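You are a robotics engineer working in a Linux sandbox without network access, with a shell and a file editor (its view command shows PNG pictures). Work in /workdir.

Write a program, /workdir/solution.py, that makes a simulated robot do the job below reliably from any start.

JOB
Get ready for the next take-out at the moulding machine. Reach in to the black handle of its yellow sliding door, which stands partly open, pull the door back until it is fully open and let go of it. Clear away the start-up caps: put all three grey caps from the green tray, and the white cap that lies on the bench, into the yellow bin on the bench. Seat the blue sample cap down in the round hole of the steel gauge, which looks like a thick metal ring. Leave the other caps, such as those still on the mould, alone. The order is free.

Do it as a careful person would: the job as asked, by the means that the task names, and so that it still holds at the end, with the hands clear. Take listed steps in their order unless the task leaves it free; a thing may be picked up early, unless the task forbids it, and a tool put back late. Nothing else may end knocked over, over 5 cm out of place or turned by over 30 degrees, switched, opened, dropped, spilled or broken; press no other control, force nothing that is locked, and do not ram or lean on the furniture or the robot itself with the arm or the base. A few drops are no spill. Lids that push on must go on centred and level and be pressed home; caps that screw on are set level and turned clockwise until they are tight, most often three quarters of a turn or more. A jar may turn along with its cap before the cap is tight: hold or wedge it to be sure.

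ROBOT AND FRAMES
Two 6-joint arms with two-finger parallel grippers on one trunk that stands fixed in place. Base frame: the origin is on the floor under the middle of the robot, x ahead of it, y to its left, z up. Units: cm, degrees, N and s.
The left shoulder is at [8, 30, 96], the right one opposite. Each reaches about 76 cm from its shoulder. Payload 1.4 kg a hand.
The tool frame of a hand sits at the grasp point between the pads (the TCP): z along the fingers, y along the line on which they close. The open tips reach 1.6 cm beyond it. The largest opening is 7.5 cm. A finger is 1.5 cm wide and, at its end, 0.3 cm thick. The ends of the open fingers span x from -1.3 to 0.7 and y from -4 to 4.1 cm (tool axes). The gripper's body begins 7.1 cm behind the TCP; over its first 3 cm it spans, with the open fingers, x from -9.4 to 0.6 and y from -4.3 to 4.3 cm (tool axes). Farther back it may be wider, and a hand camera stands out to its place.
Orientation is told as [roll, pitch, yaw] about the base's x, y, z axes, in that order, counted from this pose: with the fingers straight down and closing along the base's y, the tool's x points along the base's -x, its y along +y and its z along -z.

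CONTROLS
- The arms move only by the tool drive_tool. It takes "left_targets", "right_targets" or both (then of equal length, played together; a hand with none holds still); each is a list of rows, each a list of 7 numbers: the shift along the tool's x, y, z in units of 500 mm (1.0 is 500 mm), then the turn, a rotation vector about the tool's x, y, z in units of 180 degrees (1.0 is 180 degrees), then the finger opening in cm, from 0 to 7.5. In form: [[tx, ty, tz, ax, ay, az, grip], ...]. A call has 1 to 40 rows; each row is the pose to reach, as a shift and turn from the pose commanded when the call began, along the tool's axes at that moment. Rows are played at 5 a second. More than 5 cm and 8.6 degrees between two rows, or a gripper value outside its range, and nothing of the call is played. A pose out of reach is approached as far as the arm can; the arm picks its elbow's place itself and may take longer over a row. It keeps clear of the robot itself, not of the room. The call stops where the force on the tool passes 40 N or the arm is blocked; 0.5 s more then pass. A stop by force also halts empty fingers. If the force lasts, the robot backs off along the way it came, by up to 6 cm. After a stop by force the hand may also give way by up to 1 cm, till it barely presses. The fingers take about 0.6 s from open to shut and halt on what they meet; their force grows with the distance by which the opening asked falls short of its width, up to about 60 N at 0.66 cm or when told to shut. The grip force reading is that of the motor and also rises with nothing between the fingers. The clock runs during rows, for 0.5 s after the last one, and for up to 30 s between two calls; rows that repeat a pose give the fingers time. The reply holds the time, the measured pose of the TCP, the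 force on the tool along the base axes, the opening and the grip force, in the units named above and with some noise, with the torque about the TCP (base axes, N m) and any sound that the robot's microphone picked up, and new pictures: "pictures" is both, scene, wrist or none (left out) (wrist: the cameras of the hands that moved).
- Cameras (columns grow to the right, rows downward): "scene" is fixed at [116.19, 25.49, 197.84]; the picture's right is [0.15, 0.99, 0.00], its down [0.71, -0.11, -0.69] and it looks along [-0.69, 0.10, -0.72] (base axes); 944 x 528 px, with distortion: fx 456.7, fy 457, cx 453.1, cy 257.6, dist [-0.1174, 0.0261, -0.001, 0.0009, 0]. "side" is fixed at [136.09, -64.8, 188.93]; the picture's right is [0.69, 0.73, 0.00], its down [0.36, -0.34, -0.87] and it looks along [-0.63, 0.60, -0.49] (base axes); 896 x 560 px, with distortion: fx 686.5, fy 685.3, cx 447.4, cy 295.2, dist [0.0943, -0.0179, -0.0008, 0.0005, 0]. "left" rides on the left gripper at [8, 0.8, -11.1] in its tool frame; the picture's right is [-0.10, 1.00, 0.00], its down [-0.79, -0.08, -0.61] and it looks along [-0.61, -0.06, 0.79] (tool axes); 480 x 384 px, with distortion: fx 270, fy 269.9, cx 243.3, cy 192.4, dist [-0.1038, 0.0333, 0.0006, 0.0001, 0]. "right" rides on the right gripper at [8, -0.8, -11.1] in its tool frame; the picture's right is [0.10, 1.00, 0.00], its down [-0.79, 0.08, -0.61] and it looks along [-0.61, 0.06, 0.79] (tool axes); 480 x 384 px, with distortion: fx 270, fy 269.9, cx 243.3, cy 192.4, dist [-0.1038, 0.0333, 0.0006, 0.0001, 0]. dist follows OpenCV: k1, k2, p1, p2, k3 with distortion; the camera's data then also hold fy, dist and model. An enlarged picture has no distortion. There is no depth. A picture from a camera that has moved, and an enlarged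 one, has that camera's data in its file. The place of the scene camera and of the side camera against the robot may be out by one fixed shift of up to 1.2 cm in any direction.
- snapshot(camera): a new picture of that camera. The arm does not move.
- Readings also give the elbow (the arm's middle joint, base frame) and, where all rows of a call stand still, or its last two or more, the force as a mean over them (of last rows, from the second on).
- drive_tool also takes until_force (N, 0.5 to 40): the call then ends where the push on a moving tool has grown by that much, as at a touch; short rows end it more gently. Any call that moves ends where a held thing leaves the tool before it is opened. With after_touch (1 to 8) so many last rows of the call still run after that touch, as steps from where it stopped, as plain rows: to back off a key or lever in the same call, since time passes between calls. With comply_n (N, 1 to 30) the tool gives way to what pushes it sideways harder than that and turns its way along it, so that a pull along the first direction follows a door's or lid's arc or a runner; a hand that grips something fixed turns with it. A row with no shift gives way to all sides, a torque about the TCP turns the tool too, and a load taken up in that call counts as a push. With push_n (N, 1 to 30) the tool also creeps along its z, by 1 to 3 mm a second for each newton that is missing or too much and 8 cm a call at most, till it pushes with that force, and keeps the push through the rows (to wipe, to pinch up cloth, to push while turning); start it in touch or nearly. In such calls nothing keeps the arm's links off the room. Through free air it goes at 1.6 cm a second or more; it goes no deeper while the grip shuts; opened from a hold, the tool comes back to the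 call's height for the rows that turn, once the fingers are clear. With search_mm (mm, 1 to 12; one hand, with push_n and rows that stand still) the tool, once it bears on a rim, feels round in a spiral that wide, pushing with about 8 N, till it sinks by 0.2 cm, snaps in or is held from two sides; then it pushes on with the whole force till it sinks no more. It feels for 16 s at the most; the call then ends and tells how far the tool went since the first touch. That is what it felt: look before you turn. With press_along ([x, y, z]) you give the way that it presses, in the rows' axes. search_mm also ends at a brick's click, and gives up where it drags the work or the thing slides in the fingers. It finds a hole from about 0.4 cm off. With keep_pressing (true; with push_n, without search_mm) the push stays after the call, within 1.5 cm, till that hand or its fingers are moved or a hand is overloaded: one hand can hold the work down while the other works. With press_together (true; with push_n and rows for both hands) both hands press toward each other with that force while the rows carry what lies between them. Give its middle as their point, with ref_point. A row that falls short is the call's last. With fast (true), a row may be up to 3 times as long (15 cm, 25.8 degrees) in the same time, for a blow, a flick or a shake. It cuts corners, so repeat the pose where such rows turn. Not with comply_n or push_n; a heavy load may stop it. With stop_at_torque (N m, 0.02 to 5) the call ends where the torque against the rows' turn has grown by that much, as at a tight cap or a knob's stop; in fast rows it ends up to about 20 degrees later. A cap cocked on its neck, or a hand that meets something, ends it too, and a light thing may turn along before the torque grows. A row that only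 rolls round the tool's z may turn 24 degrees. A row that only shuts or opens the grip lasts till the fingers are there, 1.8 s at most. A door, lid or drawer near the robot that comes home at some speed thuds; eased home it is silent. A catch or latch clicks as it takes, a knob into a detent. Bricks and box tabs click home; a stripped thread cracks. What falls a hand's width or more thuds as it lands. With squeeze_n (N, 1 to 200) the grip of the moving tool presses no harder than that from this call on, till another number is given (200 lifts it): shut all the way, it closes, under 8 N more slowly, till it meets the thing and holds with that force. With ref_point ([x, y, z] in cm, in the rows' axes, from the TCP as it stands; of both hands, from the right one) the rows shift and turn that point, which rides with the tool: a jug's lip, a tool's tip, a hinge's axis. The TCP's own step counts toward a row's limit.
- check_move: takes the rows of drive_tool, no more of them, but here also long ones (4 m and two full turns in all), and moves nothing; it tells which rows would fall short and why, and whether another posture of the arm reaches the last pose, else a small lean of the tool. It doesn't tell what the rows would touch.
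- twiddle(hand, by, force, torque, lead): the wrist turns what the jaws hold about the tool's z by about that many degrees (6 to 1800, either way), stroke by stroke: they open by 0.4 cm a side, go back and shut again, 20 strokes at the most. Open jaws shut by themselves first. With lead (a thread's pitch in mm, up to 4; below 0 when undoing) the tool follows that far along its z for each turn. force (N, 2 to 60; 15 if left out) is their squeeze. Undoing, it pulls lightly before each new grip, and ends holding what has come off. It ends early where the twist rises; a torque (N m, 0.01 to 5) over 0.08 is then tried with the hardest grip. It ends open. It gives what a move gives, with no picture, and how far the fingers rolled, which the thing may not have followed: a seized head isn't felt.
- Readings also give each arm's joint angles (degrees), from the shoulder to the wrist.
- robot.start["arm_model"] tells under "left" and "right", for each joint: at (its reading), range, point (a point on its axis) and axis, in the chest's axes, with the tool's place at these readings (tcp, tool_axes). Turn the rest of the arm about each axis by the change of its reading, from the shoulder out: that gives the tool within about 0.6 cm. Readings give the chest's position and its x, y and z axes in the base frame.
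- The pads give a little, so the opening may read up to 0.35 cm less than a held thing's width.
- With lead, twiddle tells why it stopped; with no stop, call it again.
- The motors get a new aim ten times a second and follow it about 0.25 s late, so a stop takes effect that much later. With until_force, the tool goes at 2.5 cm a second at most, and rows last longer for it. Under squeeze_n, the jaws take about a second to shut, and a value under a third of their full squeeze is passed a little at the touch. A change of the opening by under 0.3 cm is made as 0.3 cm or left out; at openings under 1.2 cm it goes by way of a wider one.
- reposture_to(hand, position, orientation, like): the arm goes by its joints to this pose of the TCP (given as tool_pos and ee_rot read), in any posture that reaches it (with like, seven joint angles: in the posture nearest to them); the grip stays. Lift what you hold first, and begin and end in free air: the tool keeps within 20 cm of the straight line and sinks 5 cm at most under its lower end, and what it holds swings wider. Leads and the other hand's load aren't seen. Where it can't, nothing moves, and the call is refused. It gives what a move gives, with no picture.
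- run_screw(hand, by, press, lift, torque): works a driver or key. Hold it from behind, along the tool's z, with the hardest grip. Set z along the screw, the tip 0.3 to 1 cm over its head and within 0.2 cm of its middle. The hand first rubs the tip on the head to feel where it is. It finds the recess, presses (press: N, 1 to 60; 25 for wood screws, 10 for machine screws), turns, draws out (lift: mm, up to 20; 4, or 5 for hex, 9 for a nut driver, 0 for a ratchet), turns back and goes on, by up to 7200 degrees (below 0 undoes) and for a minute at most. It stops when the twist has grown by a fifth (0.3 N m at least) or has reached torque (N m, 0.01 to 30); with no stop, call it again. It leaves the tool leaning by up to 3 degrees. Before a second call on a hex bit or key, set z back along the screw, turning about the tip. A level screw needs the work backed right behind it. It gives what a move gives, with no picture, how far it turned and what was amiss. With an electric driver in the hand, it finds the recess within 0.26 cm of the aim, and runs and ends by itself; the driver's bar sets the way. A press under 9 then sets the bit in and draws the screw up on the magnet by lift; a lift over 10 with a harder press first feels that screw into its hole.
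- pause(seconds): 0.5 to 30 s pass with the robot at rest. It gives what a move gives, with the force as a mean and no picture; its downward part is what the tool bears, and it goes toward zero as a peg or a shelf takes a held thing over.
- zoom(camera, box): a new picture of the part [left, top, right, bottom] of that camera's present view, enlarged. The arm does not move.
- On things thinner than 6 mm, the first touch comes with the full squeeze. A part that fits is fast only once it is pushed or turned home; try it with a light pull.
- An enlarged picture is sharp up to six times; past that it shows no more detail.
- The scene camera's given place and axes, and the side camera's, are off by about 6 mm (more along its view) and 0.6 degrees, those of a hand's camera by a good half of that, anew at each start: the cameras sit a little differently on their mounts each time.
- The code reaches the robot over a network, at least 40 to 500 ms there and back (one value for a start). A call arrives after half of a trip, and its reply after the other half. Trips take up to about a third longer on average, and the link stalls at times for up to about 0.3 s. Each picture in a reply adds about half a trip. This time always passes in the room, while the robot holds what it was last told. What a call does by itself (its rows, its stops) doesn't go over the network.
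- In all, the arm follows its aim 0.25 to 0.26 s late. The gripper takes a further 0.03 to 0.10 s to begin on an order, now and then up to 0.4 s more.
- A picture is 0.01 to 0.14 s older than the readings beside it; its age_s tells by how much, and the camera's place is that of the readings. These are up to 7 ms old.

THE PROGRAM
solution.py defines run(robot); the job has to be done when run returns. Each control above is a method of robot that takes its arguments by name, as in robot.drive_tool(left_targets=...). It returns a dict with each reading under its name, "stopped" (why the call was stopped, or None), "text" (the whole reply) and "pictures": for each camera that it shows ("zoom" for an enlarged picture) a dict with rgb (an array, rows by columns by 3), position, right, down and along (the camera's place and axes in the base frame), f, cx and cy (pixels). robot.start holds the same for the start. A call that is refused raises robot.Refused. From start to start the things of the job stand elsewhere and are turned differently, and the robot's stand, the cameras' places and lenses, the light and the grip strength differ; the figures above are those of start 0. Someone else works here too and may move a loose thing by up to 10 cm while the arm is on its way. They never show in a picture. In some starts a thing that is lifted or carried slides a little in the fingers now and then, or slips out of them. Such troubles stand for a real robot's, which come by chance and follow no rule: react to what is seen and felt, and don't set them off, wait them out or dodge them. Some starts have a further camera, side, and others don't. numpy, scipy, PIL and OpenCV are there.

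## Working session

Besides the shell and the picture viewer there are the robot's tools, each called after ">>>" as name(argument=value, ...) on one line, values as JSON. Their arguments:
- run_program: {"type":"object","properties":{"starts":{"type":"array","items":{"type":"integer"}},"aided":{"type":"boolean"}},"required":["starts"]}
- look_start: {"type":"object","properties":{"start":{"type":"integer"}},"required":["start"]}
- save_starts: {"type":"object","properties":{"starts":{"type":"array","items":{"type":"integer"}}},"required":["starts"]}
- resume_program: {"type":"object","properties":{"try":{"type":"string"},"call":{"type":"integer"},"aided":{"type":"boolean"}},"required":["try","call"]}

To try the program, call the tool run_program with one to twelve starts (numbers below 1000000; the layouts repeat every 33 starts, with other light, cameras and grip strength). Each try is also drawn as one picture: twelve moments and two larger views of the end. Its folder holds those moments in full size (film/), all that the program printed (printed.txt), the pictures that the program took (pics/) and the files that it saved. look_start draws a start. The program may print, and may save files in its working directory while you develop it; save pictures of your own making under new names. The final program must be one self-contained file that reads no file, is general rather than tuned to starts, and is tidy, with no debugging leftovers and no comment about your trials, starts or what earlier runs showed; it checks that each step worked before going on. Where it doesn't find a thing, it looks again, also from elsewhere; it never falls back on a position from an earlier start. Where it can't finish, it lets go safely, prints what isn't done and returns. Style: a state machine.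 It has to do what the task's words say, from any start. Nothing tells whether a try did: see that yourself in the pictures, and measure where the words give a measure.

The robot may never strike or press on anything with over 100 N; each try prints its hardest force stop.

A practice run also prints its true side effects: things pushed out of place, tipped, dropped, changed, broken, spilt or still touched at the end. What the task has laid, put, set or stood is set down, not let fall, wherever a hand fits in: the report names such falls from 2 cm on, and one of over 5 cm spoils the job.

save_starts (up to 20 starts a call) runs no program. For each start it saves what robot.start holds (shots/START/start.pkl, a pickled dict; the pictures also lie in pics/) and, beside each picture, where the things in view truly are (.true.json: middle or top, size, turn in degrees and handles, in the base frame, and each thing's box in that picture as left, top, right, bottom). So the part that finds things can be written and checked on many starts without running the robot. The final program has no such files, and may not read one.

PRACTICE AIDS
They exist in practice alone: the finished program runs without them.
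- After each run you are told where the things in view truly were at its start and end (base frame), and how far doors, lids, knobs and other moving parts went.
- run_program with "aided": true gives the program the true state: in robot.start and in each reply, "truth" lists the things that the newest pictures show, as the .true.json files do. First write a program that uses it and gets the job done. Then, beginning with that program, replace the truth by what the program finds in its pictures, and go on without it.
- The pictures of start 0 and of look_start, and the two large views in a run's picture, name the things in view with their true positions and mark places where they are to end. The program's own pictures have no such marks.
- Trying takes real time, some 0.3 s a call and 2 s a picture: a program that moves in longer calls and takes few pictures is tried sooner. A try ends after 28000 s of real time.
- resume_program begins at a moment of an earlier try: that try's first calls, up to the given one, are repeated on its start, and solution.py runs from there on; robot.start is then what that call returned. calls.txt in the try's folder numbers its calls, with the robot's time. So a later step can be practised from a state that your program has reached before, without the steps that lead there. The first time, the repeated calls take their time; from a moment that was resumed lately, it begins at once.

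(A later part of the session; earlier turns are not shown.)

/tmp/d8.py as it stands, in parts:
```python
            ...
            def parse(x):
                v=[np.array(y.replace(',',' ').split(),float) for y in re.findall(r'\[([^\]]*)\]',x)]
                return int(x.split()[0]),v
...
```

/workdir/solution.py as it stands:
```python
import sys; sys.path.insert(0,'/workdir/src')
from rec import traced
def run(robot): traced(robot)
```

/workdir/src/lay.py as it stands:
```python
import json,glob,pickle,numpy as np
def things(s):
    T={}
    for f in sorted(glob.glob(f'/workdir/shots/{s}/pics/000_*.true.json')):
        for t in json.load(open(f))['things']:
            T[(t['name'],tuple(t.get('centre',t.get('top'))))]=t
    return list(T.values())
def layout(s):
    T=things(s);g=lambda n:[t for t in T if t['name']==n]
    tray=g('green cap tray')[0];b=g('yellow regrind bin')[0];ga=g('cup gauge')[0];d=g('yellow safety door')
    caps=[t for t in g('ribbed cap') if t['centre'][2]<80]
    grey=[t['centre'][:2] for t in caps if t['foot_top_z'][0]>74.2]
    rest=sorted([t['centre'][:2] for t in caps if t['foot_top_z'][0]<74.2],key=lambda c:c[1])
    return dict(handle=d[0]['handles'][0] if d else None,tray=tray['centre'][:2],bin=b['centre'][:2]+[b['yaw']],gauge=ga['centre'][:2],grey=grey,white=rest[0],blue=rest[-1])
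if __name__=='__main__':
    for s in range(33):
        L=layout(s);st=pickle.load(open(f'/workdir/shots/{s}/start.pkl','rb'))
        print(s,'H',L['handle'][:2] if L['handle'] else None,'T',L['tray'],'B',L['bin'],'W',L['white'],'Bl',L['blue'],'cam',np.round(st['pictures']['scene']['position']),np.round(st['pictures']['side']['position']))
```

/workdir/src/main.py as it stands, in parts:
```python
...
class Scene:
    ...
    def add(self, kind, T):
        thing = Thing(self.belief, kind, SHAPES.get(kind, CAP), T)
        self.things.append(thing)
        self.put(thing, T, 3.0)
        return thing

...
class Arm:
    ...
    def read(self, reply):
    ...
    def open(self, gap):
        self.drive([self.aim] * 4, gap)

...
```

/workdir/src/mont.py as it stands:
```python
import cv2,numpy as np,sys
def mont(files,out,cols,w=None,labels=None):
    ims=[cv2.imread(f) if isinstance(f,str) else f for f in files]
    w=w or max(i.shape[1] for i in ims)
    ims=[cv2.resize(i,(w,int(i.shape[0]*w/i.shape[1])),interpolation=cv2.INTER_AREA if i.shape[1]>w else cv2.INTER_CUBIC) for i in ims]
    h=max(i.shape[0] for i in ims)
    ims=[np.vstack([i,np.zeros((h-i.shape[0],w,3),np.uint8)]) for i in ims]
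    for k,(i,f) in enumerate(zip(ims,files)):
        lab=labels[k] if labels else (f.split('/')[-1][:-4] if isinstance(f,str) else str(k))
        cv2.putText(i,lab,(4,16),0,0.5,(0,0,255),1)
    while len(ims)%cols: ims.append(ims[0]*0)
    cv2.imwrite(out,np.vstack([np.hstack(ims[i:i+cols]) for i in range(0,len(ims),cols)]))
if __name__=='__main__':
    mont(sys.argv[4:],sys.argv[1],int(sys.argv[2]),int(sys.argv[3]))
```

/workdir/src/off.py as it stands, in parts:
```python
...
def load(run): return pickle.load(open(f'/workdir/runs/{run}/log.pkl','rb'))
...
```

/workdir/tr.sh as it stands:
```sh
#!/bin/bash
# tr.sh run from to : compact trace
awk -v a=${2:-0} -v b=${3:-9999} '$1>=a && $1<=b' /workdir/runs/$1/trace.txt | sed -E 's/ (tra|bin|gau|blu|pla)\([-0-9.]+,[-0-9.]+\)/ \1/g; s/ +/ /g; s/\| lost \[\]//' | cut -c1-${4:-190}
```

```bash
cd /workdir; export OMP_NUM_THREADS=1 OPENBLAS_NUM_THREADS=1; cat > /tmp/e1.py <<'E'
import sys; sys.path.insert(0,'/workdir/src')
from off import *
log=load('029_start240')
for n in range(60,76):
    name,kw,r=log[n]
    tr=r.get('truth') or []
    print(n,name,r.get('right_tool_pos'),r.get('right_ee_rot'),r.get('right_wrist_force'))
    for x in tr:
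        if (x['name']=='ribbed cap' and x['centre'][0]>66 and x['centre'][1]<-8) or 'bin' in x['name']: print('     ',x['name'],x['centre'],x.get('tilt'),x.get('yaw',x.get('turn')))
E
python3 /tmp/e1.py; ./tr.sh 029_start240 36 80 200
```

```text
60 drive_tool [63.85, -21.66, 94.49] [-1.7, -39.6, 10.2] [-7.8, -1.5, -2.5]
      ribbed cap [72.7, -16.2, 78.3] 0 24.0
      yellow regrind bin [76.1, -20.8, 79.0] 0 -55.0
      ribbed cap [72.8, -18.4, 75.7] 0 93.0
61 snapshot None None None
      ribbed cap [72.7, -16.2, 78.3] 0 24.0
      yellow regrind bin [76.1, -20.8, 79.0] 0 -55.0
      ribbed cap [72.8, -18.4, 75.7] 0 93.0
62 drive_tool [75.8, -24.25, 93.41] [-54.5, -35.4, 61.0] [-17.4, -3.5, -1.7]
      ribbed cap [72.7, -16.2, 78.3] 0 24.0
      yellow regrind bin [76.1, -20.8, 79.0] 0 -55.0
      ribbed cap [75.9, -23.0, 89.4] 41 32.0
      ribbed cap [72.8, -18.4, 75.7] 0 93.0
63 snapshot None None None
      ribbed cap [72.7, -16.2, 78.3] 0 24.0
      yellow regrind bin [76.1, -20.8, 79.0] 0 -55.0
      ribbed cap [76.0, -23.0, 89.5] 41 32.0
      ribbed cap [72.8, -18.4, 75.7] 0 93.0
64 drive_tool [77.4, -23.81, 85.06] [-52.7, -35.2, 60.3] [-7.4, -0.8, 4.6]
      ribbed cap [72.0, -15.9, 78.3] 0 18.0
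      yellow regrind bin [75.6, -21.0, 79.0] 0 -54.0
      ribbed cap [74.7, -22.9, 77.1] 37 32.0
      ribbed cap [71.7, -17.9, 75.7] 0 85.0
65 drive_tool [75.82, -24.23, 80.17] [-47.6, -31.2, 57.3] [9.8, 2.1, -2.8]
      ribbed cap [71.9, -15.9, 78.3] 0 18.0
      yellow regrind bin [75.5, -21.0, 79.0] 0 -54.0
      ribbed cap [75.0, -22.9, 77.2] 37 32.0
      ribbed cap [71.6, -17.9, 75.7] 0 85.0
66 drive_tool [75.71, -24.2, 91.04] [-53.3, -34.7, 60.4] [-2.3, -0.6, -1.6]
      ribbed cap [71.9, -15.9, 78.3] 0 18.0
      yellow regrind bin [75.5, -21.0, 79.0] 0 -54.0
      ribbed cap [75.8, -23.0, 86.8] 40 32.0
      ribbed cap [71.6, -17.9, 75.7] 0 85.0
67 reposture_to [75.74, -24.28, 91.09] [-53.3, -34.7, 60.3] [8.6, 2.2, -0.5]
      ribbed cap [71.9, -15.9, 78.3] 0 18.0
      yellow regrind bin [75.5, -21.0, 79.0] 0 -54.0
      ribbed cap [75.8, -23.0, 86.9] 40 32.0
      ribbed cap [71.6, -17.9, 75.7] 0 85.0
68 drive_tool [63.93, -21.52, 94.85] [-1.5, -39.8, 9.2] [2.9, 0.3, -1.0]
      ribbed cap [71.9, -15.9, 78.3] 0 18.0
      yellow regrind bin [75.5, -21.0, 79.0] 0 -54.0
      ribbed cap [71.6, -17.9, 75.7] 0 85.0
69 snapshot None None None
      ribbed cap [71.9, -15.9, 78.3] 0 18.0
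      yellow regrind bin [75.5, -21.0, 79.0] 0 -54.0
      ribbed cap [71.6, -17.9, 75.7] 0 85.0
70 drive_tool [75.49, -24.88, 93.95] [-35.8, -52.8, 43.7] [-10.0, -0.2, -2.0]
      ribbed cap [71.9, -15.9, 78.3] 0 18.0
      yellow regrind bin [75.5, -21.0, 79.0] 0 -54.0
      ribbed cap [75.7, -22.4, 90.7] 31 20.0
      ribbed cap [71.6, -17.9, 75.7] 0 85.0
71 snapshot None None None
      ribbed cap [71.9, -15.9, 78.3] 0 18.0
      yellow regrind bin [75.5, -21.0, 79.0] 0 -54.0
      ribbed cap [75.7, -22.4, 90.7] 31 20.0
      ribbed cap [71.6, -17.9, 75.7] 0 85.0
72 drive_tool [75.76, -25.16, 82.28] [-30.1, -48.0, 39.9] [-12.1, -1.0, 1.1]
      ribbed cap [71.9, -15.9, 78.3] 0 18.0
      yellow regrind bin [75.5, -21.0, 79.0] 0 -54.0
      ribbed cap [75.5, -22.7, 79.1] 25 20.0
      ribbed cap [71.6, -17.9, 75.7] 0 85.0
73 drive_tool [75.85, -25.15, 82.44] [-30.4, -48.1, 40.2] [-10.3, -1.5, 0.3]
      ribbed cap [71.9, -15.9, 78.3] 0 18.0
      yellow regrind bin [75.5, -21.0, 79.0] 0 -54.0
      ribbed cap [77.5, -25.9, 75.7] 0 10.0
      ribbed cap [71.6, -17.9, 75.7] 0 85.0
74 drive_tool [75.66, -25.07, 93.95] [-36.2, -52.4, 44.6] [-2.2, 0.1, -3.2]
      ribbed cap [71.9, -15.9, 78.3] 0 18.0
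      yellow regrind bin [75.5, -21.0, 79.0] 0 -54.0
      ribbed cap [77.5, -25.9, 75.7] 0 10.0
      ribbed cap [71.6, -17.9, 75.7] 0 85.0
75 snapshot None None None
      ribbed cap [71.9, -15.9, 78.3] 0 18.0
      yellow regrind bin [75.5, -21.0, 79.0] 0 -54.0
      ribbed cap [77.5, -25.9, 75.7] 0 10.0
      ribbed cap [71.6, -17.9, 75.7] 0 85.0
 36 103 look bin  inbin 0
 36 103 find_start_up_cap right
 36 103 pick_start_up_cap right
 38 113 look tra gau pla*(60.0,12.6)err(-0.16,0.09)  inbin 0
 40 116 look tra gau pla*(60.2,12.6)err(0.03,0.07)  inbin 0
 43 124 deliver right
 45 129 look tra bin*(76.0,-20.7)err(-0.07,0.15)  inbin 0 held True [0.59 2.72 0.9 ] tilt 17
 47 134 look tra bin*(76.2,-20.6)err(0.11,0.18) gau  inbin 0 held True [0.63 2.8 0.83] tilt 15
 48 139 release right [ 74.44 -18.21 80.22] [36, 50, -11] gap 0.39 cap z 78.70 tilt 13
 51 144 look tra bin gau  inbin 0
 51 144 find_start_up_cap right
 51 144 pick_start_up_cap right
 53 153 look tra pla bin gau pla*(58.2,-8.9)err(-0.03,0.26)  inbin 0
 55 157 look tra pla bin gau pla*(58.3,-9.0)err(0.11,0.24)  inbin 0
 58 164 deliver right
 61 168 look tra bin*(76.0,-20.6)err(-0.08,0.16)  inbin 0 held True [0.31 2.66 1.41] tilt 3
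 63 174 look bin*(76.3,-20.5)err(0.17,0.26)  inbin 1 held True [0.33 2.67 1.35] tilt 42
 64 178 SETBACK other caps are in the way in the bin [ 77.63 -23.7 83.61] gap 0.3
 64 178 recover right
 65 180 ! stopped in row 6 (right hand): the force on the tool passed its limit at 40 N (the readings are from after the stop); the commanded pose is now the measured one 
 66 184 deliver right
 69 187 look tra bin*(75.5,-20.8)err(-0.02,0.19)  inbin 1 held True [0.3 2.67 1.35] tilt 7
 71 193 look bin*(75.6,-21.0)err(0.10,-0.05)  inbin 1 held True [0.38 2.69 1.24] tilt 31
 72 197 release right [ 75.81 -24.98 80.92] [17, 49, -18] gap 0.3 cap z 79.06 tilt 26
 75 203 look bin  inbin 1
 75 203 find_start_up_cap right
 75 203 pick_start_up_cap right
 77 212 look tra pla*(57.7,-22.3)err(0.34,0.25) gau  inbin 1
 79 216 look tra pla*(57.5,-22.3)err(0.12,0.28) bin gau  inbin 1
```

```bash
cd /workdir; ls runs | sed 's/_.*//' | uniq -c | tr '\n' ' '; echo; grep -l "slipped" runs/*/printed.txt | tr '\n' ' '; echo; cat runs/02[3-9]*/printed.txt | grep -E "Setback|Not done" | sort | uniq -c | sort -rn; awk 'length>130' src/main.py | wc -l; python3 -m pyflakes src/main.py 2>&1 | head; cat build.py
```

```text
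      1 003       1 004       1 005       1 006       1 007       1 008       1 009       1 010       1 011       8 012       1 013       2 014       1 015       1 016       6 017      10 018       1 019       1 020       1 021      12 022      12 023      12 024      12 025      12 026       6 027       8 028      12 029 
runs/017_start1/printed.txt runs/024_start67/printed.txt runs/024_start69/printed.txt runs/024_start70/printed.txt runs/024_start71/printed.txt runs/024_start72/printed.txt runs/024_start73/printed.txt runs/024_start74/printed.txt runs/024_start76/printed.txt runs/024_start77/printed.txt runs/024_start78/printed.txt runs/024_start79/printed.txt runs/024_start81/printed.txt 
     32 Setback in grip_handle: the arm cannot follow the door
     19 Not done: put the three grey caps and the white cap into the bin
     18 Setback in pick_start_up_cap: no grasp for the cap
     17 Not done: pull the door fully open
     15 Not done: seat the blue cap in the gauge
     13 Setback in pick_start_up_cap: the cap is no longer at its place
     11 Setback in insert_sample: the cap does not go into the hole
      9 Setback in free_sample: no grasp for the cap
      9 Setback in deliver: the cap has slipped from the fingers
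      9 Setback in check_sample: the cap is not seated
      6 Setback in find_start_up_cap: a start-up cap is not to be seen
      4 Setback in set_aside: no place to stand the cap
      4 Setback in pick_start_up_cap: the fingers do not get down beside the cap
      4 Setback in pick_start_up_cap: no grasp for the cap where it is now
      4 Setback in offer_sample: the cap has slipped from the fingers
      3 Setback in pull_door: the door has not stayed at its stop
      3 Setback in pick_sample: the hand is held back
      3 Setback in insert_sample: the cap has slipped from the fingers
      3 Setback in insert_sample: the cap and the gauge are not both to be seen
      2 Setback in pick_start_up_cap: the cap has slipped from the fingers
      1 Setback in pick_start_up_cap: the hand is held back
      1 Setback in pick_start_up_cap: the fingers have missed the cap
      1 Setback in pick_sample: the fingers have missed the cap
      1 Setback in pick_sample: the cap is no longer at its place
      1 Setback in pick_sample: the cap has slipped from the fingers
      1 Setback in offer_sample: no way into the gauge
      1 Setback in insert_sample: out of reach
      1 Setback in grip_handle: the handle is not to be seen
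      1 Setback in deliver: other caps are in the way in the bin
5
python3.13: No module named pyflakes
import glob,sys
open('/workdir/src/main.py','w').write(''.join(open(f).read() for f in sorted(glob.glob('/workdir/parts/*.py'))))
```

```bash
cd /workdir; cat parts/2_vision.py
```

```text
# ----------------------------------------------------------------------------- the filter

class Belief:
    """Small corrections to all frames, with their joint covariance."""

    def __init__(self):
        self.mean, self.cov = np.zeros(0), np.zeros((0, 0))

    def grow(self, spreads):
        """Add corrections with these standard deviations; gives their slots."""
        slots = len(self.mean) + np.arange(len(spreads))
        self.mean, self.cov = np.pad(self.mean, (0, len(slots))), np.pad(self.cov, (0, len(slots)))
        self.cov[slots, slots] = np.square(spreads)
        return slots

    def forget(self, slots):
        self.mean[slots] = self.cov[slots] = self.cov[:, slots] = 0


class Frame:
    """A pose in its parent's frame: a nominal one, and a shift and turn that the filter estimates."""

    colour = None

    def __init__(self, belief, nominal, shift=0.0, degrees=0.0, parent=None):
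        self.belief, self.slot = belief, belief.grow(np.zeros(6))
        self.reset(nominal, shift, degrees, parent)

    def reset(self, nominal, shift=0.0, degrees=0.0, parent=None):
        self.nominal, self.parent = nominal, parent
        self.belief.forget(self.slot)
        self.loosen(shift, degrees)

    def loosen(self, shift=0.0, degrees=0.0):
        self.belief.cov[self.slot, self.slot] += np.r_[shift * np.ones(3), np.radians(degrees) * np.ones(3)] ** 2

    def correction(self):
        values = self.belief.mean[self.slot]
        return pose(values[:3], cv2.Rodrigues(values[3:])[0])

    @property
    def own(self):
        return self.nominal @ self.correction()

    @property
    def pose(self):
        return self.parent.pose @ self.own if self.parent else self.own

    @property
    def place(self):
        return place(self.pose)

    def slots(self):
        return np.r_[self.slot, self.parent.slots()] if self.parent else self.slot


class Hand(Frame):
    """A hand's true pose.  Each joint stands off its reading by a fixed offset and by some play that comes and goes."""

    OFFSETS = np.array([0.5, 0.7, 0.5, 2.5, 1.3, 1.3])      # usual sizes in degrees
    PLAY = np.array([0.15, 0.15, 0.12, 1.1, 0.6, 0.45])

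    def __init__(self, belief, arm):
        super().__init__(belief, pose((0, 0, -0.3)), 0.2, 0.2)
        self.arm, self.side = arm, arm.side
        self.offsets, self.play, self.stand = (belief.grow(spreads) for spreads in (self.OFFSETS, self.PLAY, [0.3] * 3))
        self.lever = place(tool_pose(self.side, arm.joints + np.eye(6))) - place(tool_pose(self.side, arm.joints))

    def errors(self):
        """The joints' errors and the shift of the whole arm, which makes up for the offsets in the home posture."""
        mean = self.belief.mean
        return mean[self.offsets] + mean[self.play], mean[self.stand] - mean[self.offsets] @ self.lever

    def pose_at(self, q):
        """Where the hand is when its joints read q."""
        turns, shift = self.errors()
        return shifted(tool_pose(self.side, q + turns), shift) @ self.own

    def links_at(self, q):
        turns, shift = self.errors()
        return link_balls(self.side, q + turns) + shift

    def joints_for(self, T):
        """What the joints read when the hand is at T."""
        turns, shift = self.errors()
        return solve_arm(self.side, shifted(T @ inverse(self.own), -shift)) - turns

    @property
    def pose(self):
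        return self.pose_at(self.arm.joints)

    def slots(self):
        return np.r_[self.slot, self.offsets, self.play, self.stand]

    def forget_play(self):
        self.belief.forget(self.play)
        self.belief.cov[self.play, self.play] = self.PLAY ** 2


COLOURS = {"tray": "green", "bin": "yellow", "blue": "blue"}


class Thing(Frame):
    """Something with a shape; its frame lies in the middle of its underside."""

    def __init__(self, belief, kind, shape, *args, **kwargs):
        super().__init__(belief, *args, **kwargs)
        self.kind, self.shape = kind, shape
        self.lost = False       # a camera should have seen it at its place, and did not
        self.seen = False       # the newest picture showed it
        self.fallen = False     # it slipped from a hand, and may lie either way up
        self.witnesses = set()  # the cameras that have seen it

    @property
    def colour(self):
        return COLOURS.get(self.kind)

    @property
    def doubtful(self):
        return self.shape is CAP and len(self.witnesses) < 2 and not self.fallen

    def holds(self, point, margin=0.0):
        """Whether a point lies within the outer wall, seen from above."""
        return self.shape.beyond(carry(inverse(self.pose), np.atleast_2d(point)))[0] < margin


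# ----------------------------------------------------------------------------- pictures

def camera_pose(picture):
    return pose(picture["position"], Rotation.from_matrix(
        np.c_[picture["right"], picture["down"], picture["along"]]).as_matrix())


def sample(image, pixels):
    """Values of an image at pixel places of any array shape; zero outside."""
    grid = pixels.astype(np.float32).reshape(-1, pixels.shape[-2], 2)
    return cv2.remap(image, grid, None, cv2.INTER_LINEAR).reshape(pixels.shape[:-1] + image.shape[2:])


def ramp(value, low, high):
    return np.clip((value - low) / (high - low), 0, 1)


def tint(rgb, colour):
    """How clearly pixels have a colour, from 0 to 1."""
    red, green, blue = np.moveaxis(np.log(rgb + 8), -1, 0)
    if colour == "yellow":
        return ramp(green - blue, 0.3, 0.6) * ramp(red - green, -0.2, -0.05)
    if colour == "green":
        return ramp(green - red, 0.2, 0.45) * ramp(green - blue, 0.0, 0.15)
    return ramp(blue - red, 0.4, 0.7) * ramp(blue - green, 0.15, 0.35)


def grain(image, blur, weak):
    """The direction of the edges at each pixel, as a vector at twice its angle; short where they are weak."""
    soft = np.sqrt(image)
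    gx, gy = cv2.Sobel(soft, -1, 1, 0, scale=1 / 8), cv2.Sobel(soft, -1, 0, 1, scale=1 / 8)
    tensor = np.stack([(gx * gx - gy * gy).sum(-1), (2 * gx * gy).sum(-1), (gx * gx + gy * gy).sum(-1)], -1)
    tensor = cv2.GaussianBlur(tensor, (0, 0), blur)
    return tensor[..., :2] / (tensor[..., 2:] + weak)


class View:
    """A picture with its camera, and a mask of the parts that the robot does not hide."""

    def __init__(self, picture, camera):
        self.camera = camera
        self.focal = np.array([picture["f"], picture.get("fy", picture["f"])], float)
        self.centre = np.array([picture["cx"], picture["cy"]], float)
        self.lens = np.array(picture.get("dist", np.zeros(5)), float)
        self.image = cv2.GaussianBlur(np.asarray(picture["rgb"], np.float32), (0, 0), 0.8)
        self.grain = grain(self.image, 1.0, 0.01)
        self.free = np.ones(self.image.shape[:2], np.float32)

    def project(self, points):
        """Pixel places of points in the base frame; far outside for points behind the camera."""
        local = carry(inverse(self.camera.pose), points)
        depth = np.maximum(local[..., 2], 0.05)
        x, y = local[..., 0] / depth, local[..., 1] / depth
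        k1, k2, p1, p2, _ = self.lens
        r2 = np.minimum(x * x + y * y, 2.5)
        gain = 1 + r2 * (k1 + r2 * k2)
        bent = np.stack([x * gain + p1 * 2 * np.clip(x * y, -2, 2) + p2 * (r2 + 2 * np.minimum(x * x, 2.5)),
                         y * gain + p2 * 2 * np.clip(x * y, -2, 2) + p1 * (r2 + 2 * np.minimum(y * y, 2.5))], -1)
        return np.clip(bent * self.focal + self.centre, -9000, 9000)

    def scale(self, point):
        """Pixels to the centimetre at a point."""
        return self.focal[0] / length(point - place(self.camera.pose))

    def shows(self, points):
        return sample(self.free, self.project(points)) > 0.99

    def hide(self, corners, margin):
        """Mask a convex piece, widened by a margin in cm."""
        if (carry(inverse(self.camera.pose), corners)[:, 2] > 0.5).all():
            hull = cv2.convexHull(np.round(self.project(corners)).astype(np.int32))
            cv2.fillConvexPoly(self.free, hull, 0)
            cv2.polylines(self.free, [hull], True, 0, int(2 * margin * self.scale(corners.mean(0))) + 1)

    def from_above(self, height, area, cell):
        """The picture and its mask, laid out on a level plane: rows along x, columns along y."""
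        x, y = np.meshgrid(np.arange(area[0], area[1], cell), np.arange(area[2], area[3], cell), indexing="ij")
        pixels = self.project(np.stack([x, y, np.full_like(x, height)], -1))
        return sample(self.image, pixels), (sample(self.free, pixels) > 0.99).astype(np.float32)


# ----------------------------------------------------------------------------- finding things

class Plan:
    """The directions of a picture's edges and its colours, as if all lay on one level plane."""

    def __init__(self, view, height, area, cell):
        image, free = view.from_above(height, area, cell / 2)
        self.image, self.free = image[::2, ::2], cv2.erode(free, np.ones((5, 5), np.uint8))[::2, ::2]
        self.grain = grain(cv2.GaussianBlur(image, (0, 0), 0.7), 1.2, 0.02)[::2, ::2] * self.free[..., None]
        self.corner, self.cell = np.array([area[0], area[2]]), cell

    def total(self, layer, points, weights):
        """For each cell, the weighted mean of a layer over points set off from it."""
        cells = points[:, :2] / self.cell
        reach = int(np.abs(cells).max()) + 2
        kernel, whole = np.zeros((2 * reach + 1,) * 2, np.float32), np.floor(cells).astype(int)
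        for step in ((0, 0), (0, 1), (1, 0), (1, 1)):
            share = (1 - np.abs(cells - whole - step)).prod(1)
            np.add.at(kernel, tuple((whole + step + reach).T), weights * share / len(points))
        return cv2.filter2D(np.ascontiguousarray(layer, np.float32), -1, kernel, borderType=cv2.BORDER_CONSTANT)

    def outline(self, points, normals):
        """For each cell, how well the edges round it follow an outline; one at best."""
        double = 2 * np.arctan2(normals[:, 0], normals[:, 1])
        fit = self.total(self.grain[..., 0], points, np.cos(double)) + self.total(self.grain[..., 1], points, np.sin(double))
        return fit / np.maximum(self.total(self.free, points, 1.0), 0.65)

    def ring(self, radius):
        normals = spin(2, np.arange(0, 360, 3.0))[..., 0]
        return self.outline(radius * normals, normals)

    def peaks(self, score, least, spacing):
        """Places (x, y) of the best cells, best first."""
        score, found = score.copy(), []
        while score.max() > least and len(found) < 20:
            i, j = np.unravel_index(score.argmax(), score.shape)
            found.append(self.corner + self.cell * np.array([i, j]))
            cv2.circle(score, (int(j), int(i)), int(spacing / self.cell), -1, -1)
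        return found


def find_box(view, shape, colour, area):
    """The rough pose of the tray or the bin, by the colour and edges of its rim; None if not seen."""
    image, free = view.from_above(BENCH + shape.height, area, 1.0)
    patch = cv2.blur(tint(image, colour) * free * ramp(image.max(-1), 30, 70), (15, 15))
    if patch.max() < 0.25:
        return None
    best = (0.0, None)
    for _ in range(2):
        i, j = np.unravel_index(patch.argmax(), patch.shape)
        cv2.circle(patch, (int(j), int(i)), 25, 0, -1)
        x, y = area[0] + i, area[2] + j
        plan = Plan(view, BENCH + shape.height, (x - 32, x + 32, y - 32, y + 32), 0.5)
        coloured, rim = tint(plan.image, colour) * plan.free, shape.plan - shape.wall / 2 * shape.outward
        for heading in np.arange(0, 180, 3.0):
            R = spin(2, heading)
            seen = np.maximum(plan.total(plan.free, rim @ R.T, 1.0), 0.5)
            score = plan.outline(rim @ R.T, shape.outward @ R.T) * (plan.total(coloured, rim @ R.T, 1.0) / seen) ** 2
            if score.max() > best[0]:
                best = (score.max(), pose((*plan.peaks(score, 0, 99)[0], BENCH), R))
        if best[0] > 0.55 or patch.max() < 0.25:
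            break
    return best[1] if best[0] > 0.3 else None


def find_rounds(view, area):
    """Candidates for the gauge and for caps: lists of places (x, y)."""
    top, face, foot = (Plan(view, BENCH + z, area, 0.25) for z in (CAP.height + 0.2, GAUGE.height, 0.25))
    gauges = (face.ring(4.55) + face.ring(2.98)) * 0.42 + foot.ring(4.6) * 0.16
    caps = top.ring(2.75) * 0.75 + foot.ring(2.78) * 0.25
    return face.peaks(gauges, 0.45, 6.0), top.peaks(caps, 0.42, 1.2)


def cap_colour(view, T):
    """Blue or plain for a cap at this pose; None if that spot has another colour."""
    points = carry(T, np.vstack([CAP.plan[::2] * share for share in (0.35, 0.65, 0.85)]) + CAP.height * UP)
    rgb = sample(view.image, view.project(points))[view.shows(points)]
    if len(rgb) < 15 or tint(rgb, "green").mean() > 0.6 or tint(rgb, "yellow").mean() > 0.6:
        return None
    return "blue" if tint(rgb, "blue").mean() > 0.25 else "plain"


# ----------------------------------------------------------------------------- fitting edges

def facing(view, thing):
    """For each edge point, how far its wall faces the camera: from -1 to 1."""
    sight = carry(inverse(thing.pose), place(view.camera.pose)[None]) - thing.shape.points
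    return (sight * thing.shape.normals).sum(1) / length(sight[:, :2])


def visible_edges(view, thing, others):
    """Which edge points of a thing the view can show."""
    eye, points = place(view.camera.pose), carry(thing.pose, thing.shape.points)
    ok = ((thing.shape.kinds != FOOT) | (facing(view, thing) > 0.2)) & view.shows(points)
    for other in others:
        if other is not thing and ok.any():
            start, end = carry(inverse(other.pose), points), carry(inverse(other.pose), eye[None])
            rise = np.maximum(end[:, 2] - start[:, 2], 0.1)
            under, over = (np.clip((z - start[:, 2]) / rise, 0, 1) for z in (0, other.shape.height))
            beyond = other.shape.beyond(start + np.linspace(under, over, 8)[..., None] * (end - start))
            ok &= ~((beyond.min(0) < 0.2) & (beyond.max(0) > -other.shape.wall - 0.2) & (over > 0.004))
            if under.max() > 0:
                ok &= ~((beyond[0] < 0) & (under > 0))
    return ok


class Trace:
    """Chosen edge points of a thing in a picture: their pixel places, outward normals and half band widths."""

    def __init__(self, view, thing, chosen):
        shape, T = thing.shape, thing.pose
        self.view, self.colour, self.kind, points = view, thing.colour, shape.kinds[0], shape.points[chosen]
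        self.pixels = view.project(carry(T, points))
        along = view.project(carry(T, points + 0.05 * shape.tangents[chosen])) - self.pixels
        outward = view.project(carry(T, points + 0.05 * shape.normals[chosen])) - self.pixels
        normals = along[:, ::-1] * (1, -1) / (length(along)[:, None] + 1e-9)
        across, widths = (outward * normals).sum(1), shape.widths[chosen]
        self.normals = normals * np.where(across < 0, -1, 1)[:, None]
        self.half = np.where(widths > 0, np.maximum(np.abs(across) * widths * 10, 0.9), 0)[:, None]
        self.outmost = ((shape.kinds == FOOT) | (facing(view, thing) < 0.05))[chosen, None]
        wall = ((view.project(carry(T, points - UP)) - self.pixels) * self.normals).sum(1)
        self.over_wall = ~self.outmost & (wall[:, None] > 4.5)

    def spots(self, offsets):
        return self.pixels[:, None] + offsets[..., None] * self.normals[:, None]

    def colours(self, offsets):
        sideways = (self.normals[:, ::-1] * (1, -1))[:, None]
        return sum(sample(self.view.image, self.spots(offsets) + k * sideways) for k in (-1.5, 0, 1.5)) / 3

    def contrast(self, offsets, span):
        outer, inner = self.colours(offsets + span), self.colours(offsets - span)
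        if self.kind == DARK:
            return 60 * np.maximum(np.log((outer.max(-1) + 10) / (inner.max(-1) + 10)), 0) * ramp(inner.max(-1), 150, 90)
        if self.kind == PAINT:
            return np.maximum((inner - outer) @ (0.5, 0.5, -1.0), 0)
        return length(outer - inner)

    def plausible(self, offsets, span):
        """Whether the thing's colour lies inside an edge at these offsets, and ends or goes on outside as it should."""
        if not self.colour:
            return 1.0
        inner, outer = (tint(self.colours(offsets + self.half + side * (span + 1.5)), self.colour) for side in (-1, 1))
        return inner * np.where(self.outmost, 1 - outer, np.where(self.over_wall, outer, 1))

    def match(self, reach):
        """Seek each edge point along its normal: the places found, and weights from 0 to 1."""
        offsets = reach[:, None] * np.linspace(-1, 1, 25)
        span = np.maximum(reach[:, None] / 24, 0.7)
        strength = (sum(np.sqrt(self.contrast(offsets + side * self.half, span) + 2) for side in (-1, 1)) / 2) ** 2 - 2
        strength *= sample(self.view.free, self.spots(offsets)) > 0.99
        gate = self.plausible(offsets, span) * np.ones_like(strength)
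        rows, best = np.arange(len(reach)), np.argmax(strength * gate * np.exp(-np.linspace(-1, 1, 25) ** 2), 1)
        near = np.clip(best[:, None] + np.arange(-3, 4), 1, 23)
        top = near[rows, strength[rows[:, None], near].argmax(1)]
        before, peak, after = (strength[rows, top + k] for k in (-1, 0, 1))
        fraction = np.clip((before - after) / (2 * np.minimum(before + after - 2 * peak, -1e-3)), -1, 1)
        found = offsets[rows, top] + fraction * reach / 12
        weights = np.maximum(peak, 0) / (peak + 8) * gate[rows, best] * (peak >= np.maximum(before, after))
        return self.spots(found[:, None])[:, 0], weights

    def agreement(self):
        """For each edge point, how well the picture's edges run along it there: one at best, zero by chance."""
        x, y = self.normals.T
        fit = sum((sample(self.view.grain, self.spots(side * self.half))[:, 0] * np.c_[x * x - y * y, 2 * x * y]).sum(1)
                  for side in (-1, 1)) / 2
        return fit * np.ravel(0.4 + 0.6 * self.plausible(0 * self.half, 0.7))


class Fit:
    """One update of the belief from one picture.  It changes the mean; keep() or undo() ends it."""

    def __init__(self, view, things, others=()):
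        self.view, self.things, self.others, self.belief = view, things, others, view.camera.belief
        self.prior = self.belief.mean.copy()
        slots = np.unique(np.concatenate([frame.slots() for frame in (view.camera, *things)]))
        self.slots = slots[self.belief.cov[slots, slots] > 0]
        self.information = np.zeros((len(self.slots),) * 2)
        self.quality, self.footing, self.share = (dict.fromkeys(things, 0.0) for _ in range(3))

    def pixels(self, chosen):
        return self.view.project(np.vstack([carry(thing.pose, thing.shape.points[ok]) for thing, ok in chosen.items()]))

    def slopes(self, chosen, normals):
        """How far the chosen edge points move along their normals with each of the corrections."""
        mean, pixels, columns = self.belief.mean, self.pixels(chosen), []
        for slot in self.slots:
            mean[slot] += 1e-4
            columns.append(((self.pixels(chosen) - pixels) * normals).sum(1) / 1e-4)
            mean[slot] -= 1e-4
        return np.array(columns).T

    def solve(self, slope, miss, weights, reach):
        """Move the mean so that edge points meet the targets that they now miss."""
        mean, slots = self.belief.mean, self.slots
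        at_prior, left = miss - slope @ (mean - self.prior)[slots], miss
        for share in (1.0, 0.6, 0.35, 0.25):
            trust = weights / (1 + (left / np.maximum(share * reach, 0.6)) ** 2) ** 2
            self.information = slope.T @ (trust[:, None] * slope)
            self.pull = -np.linalg.solve(np.eye(len(slots)) + self.information @ self.belief.cov[np.ix_(slots, slots)],
                                         slope.T @ (trust * at_prior))
            change = self.belief.cov[:, slots] @ self.pull
            left = at_prior + slope @ change[slots]
        mean[:] = self.prior + change

    def surprise(self):
        """How unlikely the change was beforehand, as a squared number of standard deviations."""
        return float(self.pull @ (self.belief.mean - self.prior)[self.slots])

    def seed(self, sightings):
        """Start from rough poses at which things were found in this picture."""
        chosen, targets, normals = {}, [], []
        for thing, T in sightings.items():
            points = carry(T, thing.shape.points)
            chosen[thing] = (thing.shape.kinds == RIM) & self.view.shows(points)
            targets.append(self.view.project(points[chosen[thing]]))
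            along = self.view.project(points + 0.05 * thing.shape.tangents @ axes(T).T)[chosen[thing]] - targets[-1]
            normals.append(along[:, ::-1] * (1, -1) / (length(along)[:, None] + 1e-9))
        weights = np.concatenate([np.full(ok.sum(), (0.8 / self.view.scale(thing.place)) ** 2) for thing, ok in chosen.items()])
        targets, normals = np.vstack(targets), np.vstack(normals)
        for _ in range(3):
            self.solve(self.slopes(chosen, normals), ((self.pixels(chosen) - targets) * normals).sum(1), weights, 999)
        return self

    def refine(self, most=45.0, rounds=7):
        """Follow the edges in the picture, seeking each first as far as it is uncertain, up to so many pixels."""
        for share in np.linspace(1, 0, rounds) ** 2:
            chosen = {thing: ok for thing in self.things if (ok := visible_edges(self.view, thing, self.others)).sum() > 5}
            if not chosen:
                break
            traces = [Trace(self.view, thing, ok) for thing, ok in chosen.items()]
            normals = np.vstack([trace.normals for trace in traces])
            slope = self.slopes(chosen, normals)
            spread = np.sqrt(np.abs((slope @ self.belief.cov[np.ix_(self.slots, self.slots)] * slope).sum(1)))
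            reach = 2 + share * np.minimum(3 * spread, most)
            parts = np.split(reach, np.cumsum([len(trace.pixels) for trace in traces])[:-1])
            targets, weights = map(np.concatenate, zip(*(trace.match(part) for trace, part in zip(traces, parts))))
            weights *= np.concatenate([np.where(thing.shape.kinds[ok] == FOOT, 0.6 if thing.colour else 0.3, 1.0)
                                       for thing, ok in chosen.items()]) / (1.5 + (0.2 * reach) ** 2)
            self.solve(slope, ((self.pixels(chosen) - targets) * normals).sum(1), weights, reach)
        for thing, ok in chosen.items():
            fit, main = Trace(self.view, thing, ok).agreement(), thing.shape.kinds[ok] != FOOT
            self.share[thing] = main.sum() / (thing.shape.kinds != FOOT).sum()
            self.quality[thing], self.footing[thing] = (fit[part].mean() if part.any() else 0.0 for part in (main, ~main))
        return self

    def keep(self):
        cov, slots = self.belief.cov, self.slots
        gain = np.linalg.solve(np.eye(len(slots)) + self.information @ cov[np.ix_(slots, slots)], self.information)
        cov -= cov[:, slots] @ gain @ cov[slots]
        cov[:] = (cov + cov.T) / 2

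    def undo(self):
        self.belief.mean[:len(self.prior)] = self.prior
```

```bash
cd /workdir; for r in runs/02[3-9]*; do n=$(grep -E "Not done" $r/printed.txt | sed 's/Not done: //' | cut -c1-12 | tr '\n' ';'); s=$(grep -c Setback $r/printed.txt); [ "$s" != 0 -o -n "$n" ] && echo "$r setbacks $s $n $(head -c 60 $r/solution.py | head -2 | tail -1 | cut -c1-30)"; done; cat runs/017_start1/printed.txt | head; cat src/fault.py
```

```text
runs/024_start67 setbacks 2  from rec imp
runs/024_start69 setbacks 12 put the thre; from rec imp
runs/024_start70 setbacks 4 put the thre; from rec imp
runs/024_start71 setbacks 8  from rec imp
runs/024_start72 setbacks 5  from rec imp
runs/024_start73 setbacks 10  from rec imp
runs/024_start74 setbacks 4 put the thre; from rec imp
runs/024_start76 setbacks 16 put the thre;seat the blu; from rec imp
runs/024_start77 setbacks 12 put the thre; from rec imp
runs/024_start78 setbacks 2  from rec imp
runs/024_start79 setbacks 11  from rec imp
runs/024_start81 setbacks 2  from rec imp
runs/025_start108 setbacks 18 pull the doo; 
runs/025_start118 setbacks 2  
runs/025_start124 setbacks 14 pull the doo; 
runs/026_start124 setbacks 13 pull the doo; from rec impor
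runs/026_start141 setbacks 4  from rec impor
runs/026_start157 setbacks 1  from rec impor
runs/026_start161 setbacks 1  from rec impor
runs/026_start174 setbacks 1  from rec impor
runs/027_start124 setbacks 0 put the thre;seat the blu;pull the doo; from seatx imp
runs/027_start141 setbacks 0 put the thre;seat the blu;pull the doo; from seatx imp
runs/027_start194 setbacks 0 put the thre;seat the blu;pull the doo; from seatx imp
runs/027_start34 setbacks 0 put the thre;seat the blu;pull the doo; from seatx imp
runs/027_start40 setbacks 0 put the thre;seat the blu;pull the doo; from seatx imp
runs/027_start42 setbacks 0 put the thre;seat the blu;pull the doo; from seatx imp
runs/028_start157 setbacks 0 put the thre;seat the blu;pull the doo; from seatx imp
runs/028_start161 setbacks 0 put the thre;seat the blu;pull the doo; from seatx imp
runs/028_start174 setbacks 0 put the thre;seat the blu;pull the doo; from seatx imp
runs/028_start190 setbacks 0 put the thre;seat the blu;pull the doo; from seatx imp
runs/028_start44 setbacks 0 put the thre;seat the blu;pull the doo; from seatx imp
runs/028_start48 setbacks 0 put the thre;seat the blu;pull the doo; from seatx imp
runs/028_start55 setbacks 0 put the thre;seat the blu;pull the doo; from seatx imp
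runs/028_start62 setbacks 0 put the thre;seat the blu;pull the doo; from seatx imp
runs/029_start207 setbacks 3  from rec impor
runs/029_start240 setbacks 1  from rec impor
Setback in pick_start_up_cap: no grasp for the cap
Setback in pick_start_up_cap: no grasp for the cap
Setback in pick_start_up_cap: no grasp for the cap
Setback in pick_start_up_cap: no grasp for the cap
Setback in pick_start_up_cap: no grasp for the cap
Setback in pick_start_up_cap: no grasp for the cap
Setback in pick_start_up_cap: no grasp for the cap
Setback in pick_start_up_cap: no grasp for the cap
Setback in pick_start_up_cap: no grasp for the cap
Setback in insert_sample: the cap does not go into the hole
import os,numpy as np
class Faulty:
    """development only: hides the side camera and lets a carried cap go once"""
    def __init__(s,robot,plan,side=False):
        s.robot,s.Refused,s.plan=robot,robot.Refused,plan;s.start=dict(robot.start)
        if not side: s.start['pictures']={k:v for k,v in robot.start['pictures'].items() if k!='side'}
        s.takes,s.calls,s.gap=0,0,0
    def __getattr__(s,name): return getattr(s.robot,name)
    def drive_tool(s,**kw):
        key=next(k for k in kw if k.endswith('_targets'));rows=[list(r) for r in kw[key]]
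        if 'squeeze_n' in kw: s.takes+=1;s.calls=0
        elif rows[-1][6]==0 and len(rows)>5:
            s.calls+=1
            for take,call,share in s.plan:
                if (take,call)==(s.takes,s.calls):
                    k=min(int(share*len(rows)),len(rows)-4)
                    for r in rows[k:k+3]: r[6]=min(s.gap+1.4,7.5)
                    rows+=[rows[-1]]*min(3,40-len(rows));print('FAULT',take,call,k,len(rows))
        r=s.robot.drive_tool(**{**kw,key:rows});s.gap=r[key[:-8]+'_finger_gap']
        return r
```

```bash
cd /workdir; for r in runs/022_* runs/026_* runs/029_*; do s=${r##*start}; echo "$(basename $r) L$((s%33)) $(grep -h 'release' $r/trace.txt | grep -v 'gap [56]' | sed -E 's/.*cap z ([0-9.]+) tilt ([0-9]+).*/\1\/\2/' | tr '\n' ' ')"; done | sort -k2.2n
```

```text
022_start34 L1 77.47/29 76.36/8 77.32/24 77.38/28 
022_start38 L5 75.81/2 76.49/14 76.88/21 76.35/17 
022_start39 L6 78.28/47 76.57/10 76.90/11 77.48/30 
022_start40 L7 75.97/1 76.41/9 76.14/0 76.77/14 
022_start41 L8 75.84/2 76.78/15 77.25/20 77.66/14 
022_start42 L9 75.57/2 77.12/25 79.00/14 79.50/50 79.32/32 
022_start44 L11 75.88/1 76.46/13 76.95/18 76.60/10 
022_start46 L13 77.12/26 77.08/22 75.76/1 76.67/11 
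022_start48 L15 77.30/27 76.29/9 77.58/38 78.40/17 
022_start55 L22 79.28/35 79.54/26 80.99/31 82.47/31 
022_start58 L25 75.32/2 77.02/10 76.94/15 77.48/52 77.50/51 
022_start62 L29 75.54/1 75.24/2 75.35/1 77.80/45 78.55/28 78.51/12 79.42/42 
026_start101 L2 76.36/38 78.61/10 78.76/15 78.02/57 
026_start108 L9 75.28/1 77.04/22 78.49/9 80.85/21 77.91/38 
026_start118 L19 76.51/23 76.91/24 75.98/10 77.09/26 
026_start124 L25 76.87/47 77.35/8 78.80/1 77.46/52 
026_start134 L2 77.68/36 75.95/8 78.87/46 78.48/23 
026_start141 L9 75.56/3 77.82/22 78.52/10 80.08/37 80.94/18 
026_start154 L22 79.35/34 78.81/25 80.14/39 79.79/28 
026_start157 L25 75.69/3 75.91/5 77.18/40 77.04/7 77.35/52 78.28/7 
026_start161 L29 75.61/6 77.77/39 75.39/1 78.48/34 79.04/24 78.41/56 
026_start174 L9 77.12/21 75.69/2 78.65/12 78.02/37 80.91/24 
026_start190 L25 75.47/4 77.23/9 77.63/23 77.65/52 77.78/50 
026_start194 L29 75.65/7 77.34/42 75.52/4 78.34/40 78.22/27 79.29/55 
029_start200 L2 77.46/36 77.02/37 79.78/53 79.06/32 
029_start207 L9 78.05/21 78.64/8 79.83/35 76.48/4 78.80/19 
029_start220 L22 79.75/35 78.80/30 80.05/40 79.76/23 
029_start223 L25 75.50/1 77.22/10 77.56/24 77.52/56 77.82/55 
029_start226 L28 76.57/20 77.53/29 77.45/25 77.08/35 
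029_start227 L29 75.45/2 75.48/5 75.42/1 77.69/45 78.83/21 77.95/38 78.77/17 
029_start233 L2 78.27/37 79.04/17 79.49/16 78.41/12 
029_start240 L9 75.57/2 78.36/24 78.70/13 79.06/26 79.87/34 
029_start256 L25 77.61/11 78.50/9 77.67/48 77.65/52 
029_start259 L28 76.83/19 76.91/28 77.42/27 77.34/37 
029_start260 L29 75.28/1 77.97/41 75.31/2 78.45/29 79.03/18 78.08/42 
029_start273 L9 75.38/1 77.10/21 78.47/10 77.92/35 79.06/26 
```

```bash
cd /workdir; python3 build.py; awk 'length>126 {print FILENAME": "FNR": "length": "$0}' parts/*.py; python3 - <<'E'
import ast,re,collections
src=open('/workdir/src/main.py').read();t=ast.parse(src)
words=collections.Counter(re.findall(r'[A-Za-z_]\w*',src))
names=set()
for n in ast.walk(t):
    if isinstance(n,(ast.FunctionDef,ast.ClassDef)): names.add(n.name)
    elif isinstance(n,ast.Name) and isinstance(n.ctx,ast.Store): names.add(n.id)
    elif isinstance(n,ast.Attribute) and isinstance(n.ctx,ast.Store): names.add(n.attr)
    elif isinstance(n,ast.alias): names.add(n.asname or n.name)
    elif isinstance(n,ast.arg): names.add(n.arg)
print([n for n in names if words[n]<2])
# locals stored and never loaded
for f in ast.walk(t):
    if isinstance(f,ast.FunctionDef):
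        st={n.id for n in ast.walk(f) if isinstance(n,ast.Name) and isinstance(n.ctx,ast.Store)}|{a.arg for a in f.args.args}
        ld={n.id for n in ast.walk(f) if isinstance(n,ast.Name) and isinstance(n.ctx,ast.Load)}
        u=st-ld-{'_','self','cls'}
        if u: print(f.name,u)
ld={n.attr for n in ast.walk(t) if isinstance(n,ast.Attribute) and isinstance(n.ctx,ast.Load)}
print({n.attr for n in ast.walk(t) if isinstance(n,ast.Attribute) and isinstance(n.ctx,ast.Store)}-ld)
E
cat /tmp/ed.py; cat /tmp/q5.py | head -40
```

```text
parts/2_vision.py: 428: 128:         weights = np.concatenate([np.full(ok.sum(), (0.8 / self.view.scale(thing.place)) ** 2) for thing, ok in chosen.items()])
parts/3_door.py: 58: 134:             rows.append(np.c_[points, along, normals][alone & (behind[:, 0] < self.FRONT - 0.4) & (behind[:, 0] > self.WINDOW + 0.4)])
parts/4_scene.py: 123: 132:             if view.camera.pose[2, 3] > BENCH + shape.height + 14 and (T := find_box(view, shape, COLOURS[kind], area)) is not None:
parts/4_scene.py: 144: 129:         caps = [pose((*xy, self.floor_at((*xy, 0)))) for xy in caps] + [cap.pose for cap in self.all("plain") + self.all("blue")]
parts/4_scene.py: 145: 132:         caps = [self.confirm(view, cap_colour(view, T) or "plain", T) for T in caps + [pose(at + GAUGE.floor * UP) for at in rings]]
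parts/6_plan.py: 179: 127:             total = ease(grip.pose(cap.place, x[:, 0], x[:, 1]), grip.opening, [cap]) + firmness * ((x[:, 1] - lean) / 10) ** 2
parts/6_plan.py: 222: 132:                             + sum(60 * lack(self.room(self.lifted(T[best], rise), gap, held), 0.9 * margin) for rise in SHAFT[2:4]))
parts/6_plan.py: 261: 130:         return np.array([top @ pose((CAP.corner + past, 0, over), spin(1, cant)) @ from_edge for cant, past, over, *_ in SEATING])
parts/7_job.py: 269: 132:         self.cap = min(self.scene.all("plain"), key=lambda cap: (self.setbacks[cap] // 2, cap.doubtful, length(cap.place - middle)))
[]
at_its_place {'colour'}
set()
import re
def sub(f,a,b,n=1):
    s=open(f).read();assert s.count(a)>=1,(f,a);assert n==0 or s.count(a)==n,(f,a,s.count(a));open(f,'w').write(s.replace(a,b))
def cut(f,a,b,new):
    s=open(f).read();i=s.index(a);j=s.index(b,i) if b else len(s);open(f,'w').write(s[:i]+new+s[j:])
G,V,D,S,A,P,J=['/workdir/parts/'+n for n in '1_geometry.py 2_vision.py 3_door.py 4_scene.py 5_arm.py 6_plan.py 7_job.py'.split()]
import sys;sys.path.insert(0,'/workdir/src')
from off import *
for s in map(int,sys.argv[1:]):
    sc=true_scene(s);t=time.time();box=sc.one('bin');o=[]
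    for cap in sorted(sc.all('plain'),key=lambda c:length(c.place-sc.one('tray').place)):
        options=[]
        for side in sorted(SIDES, key=lambda side: length(SHOULDER[side] - cap.place)):
            planner = Planner(sc, side)
            for wish, grip in product(((15.0, 0.3), (38.0, 2.0)), PINCHES):
                cost, heading, lean = planner.grasp(cap, grip, *wish)
                if cost < 45 and not (options and min(options)[0] < 7):
                    held=inverse(grip.pose(np.zeros(3), heading, lean))
                    drop,T = planner.drop(held, grip.released)
                    options.append((cost + min(drop, 55 - lean / 8), side, grip, lean,drop,T,held))
        c,side,grip,l,drop,T,held=min(options,key=lambda o:o[0]);m=carry(T@held,MIDDLE)[0]
        sc.things.remove(cap);sc.things.append(cap);sc.leave_in_bin(cap,m)
        o.append('%s%+d c%.0f d%.0f l%d>%d fall %.1f at %s'%(side[0],np.sign(grip.aside),c,drop,l,angles(T)[1],m[2]-75.7,np.round(cap.own[:3,3],1)))
    print(s,round(time.time()-t),'\n   '+'\n   '.join(o),flush=True)
```

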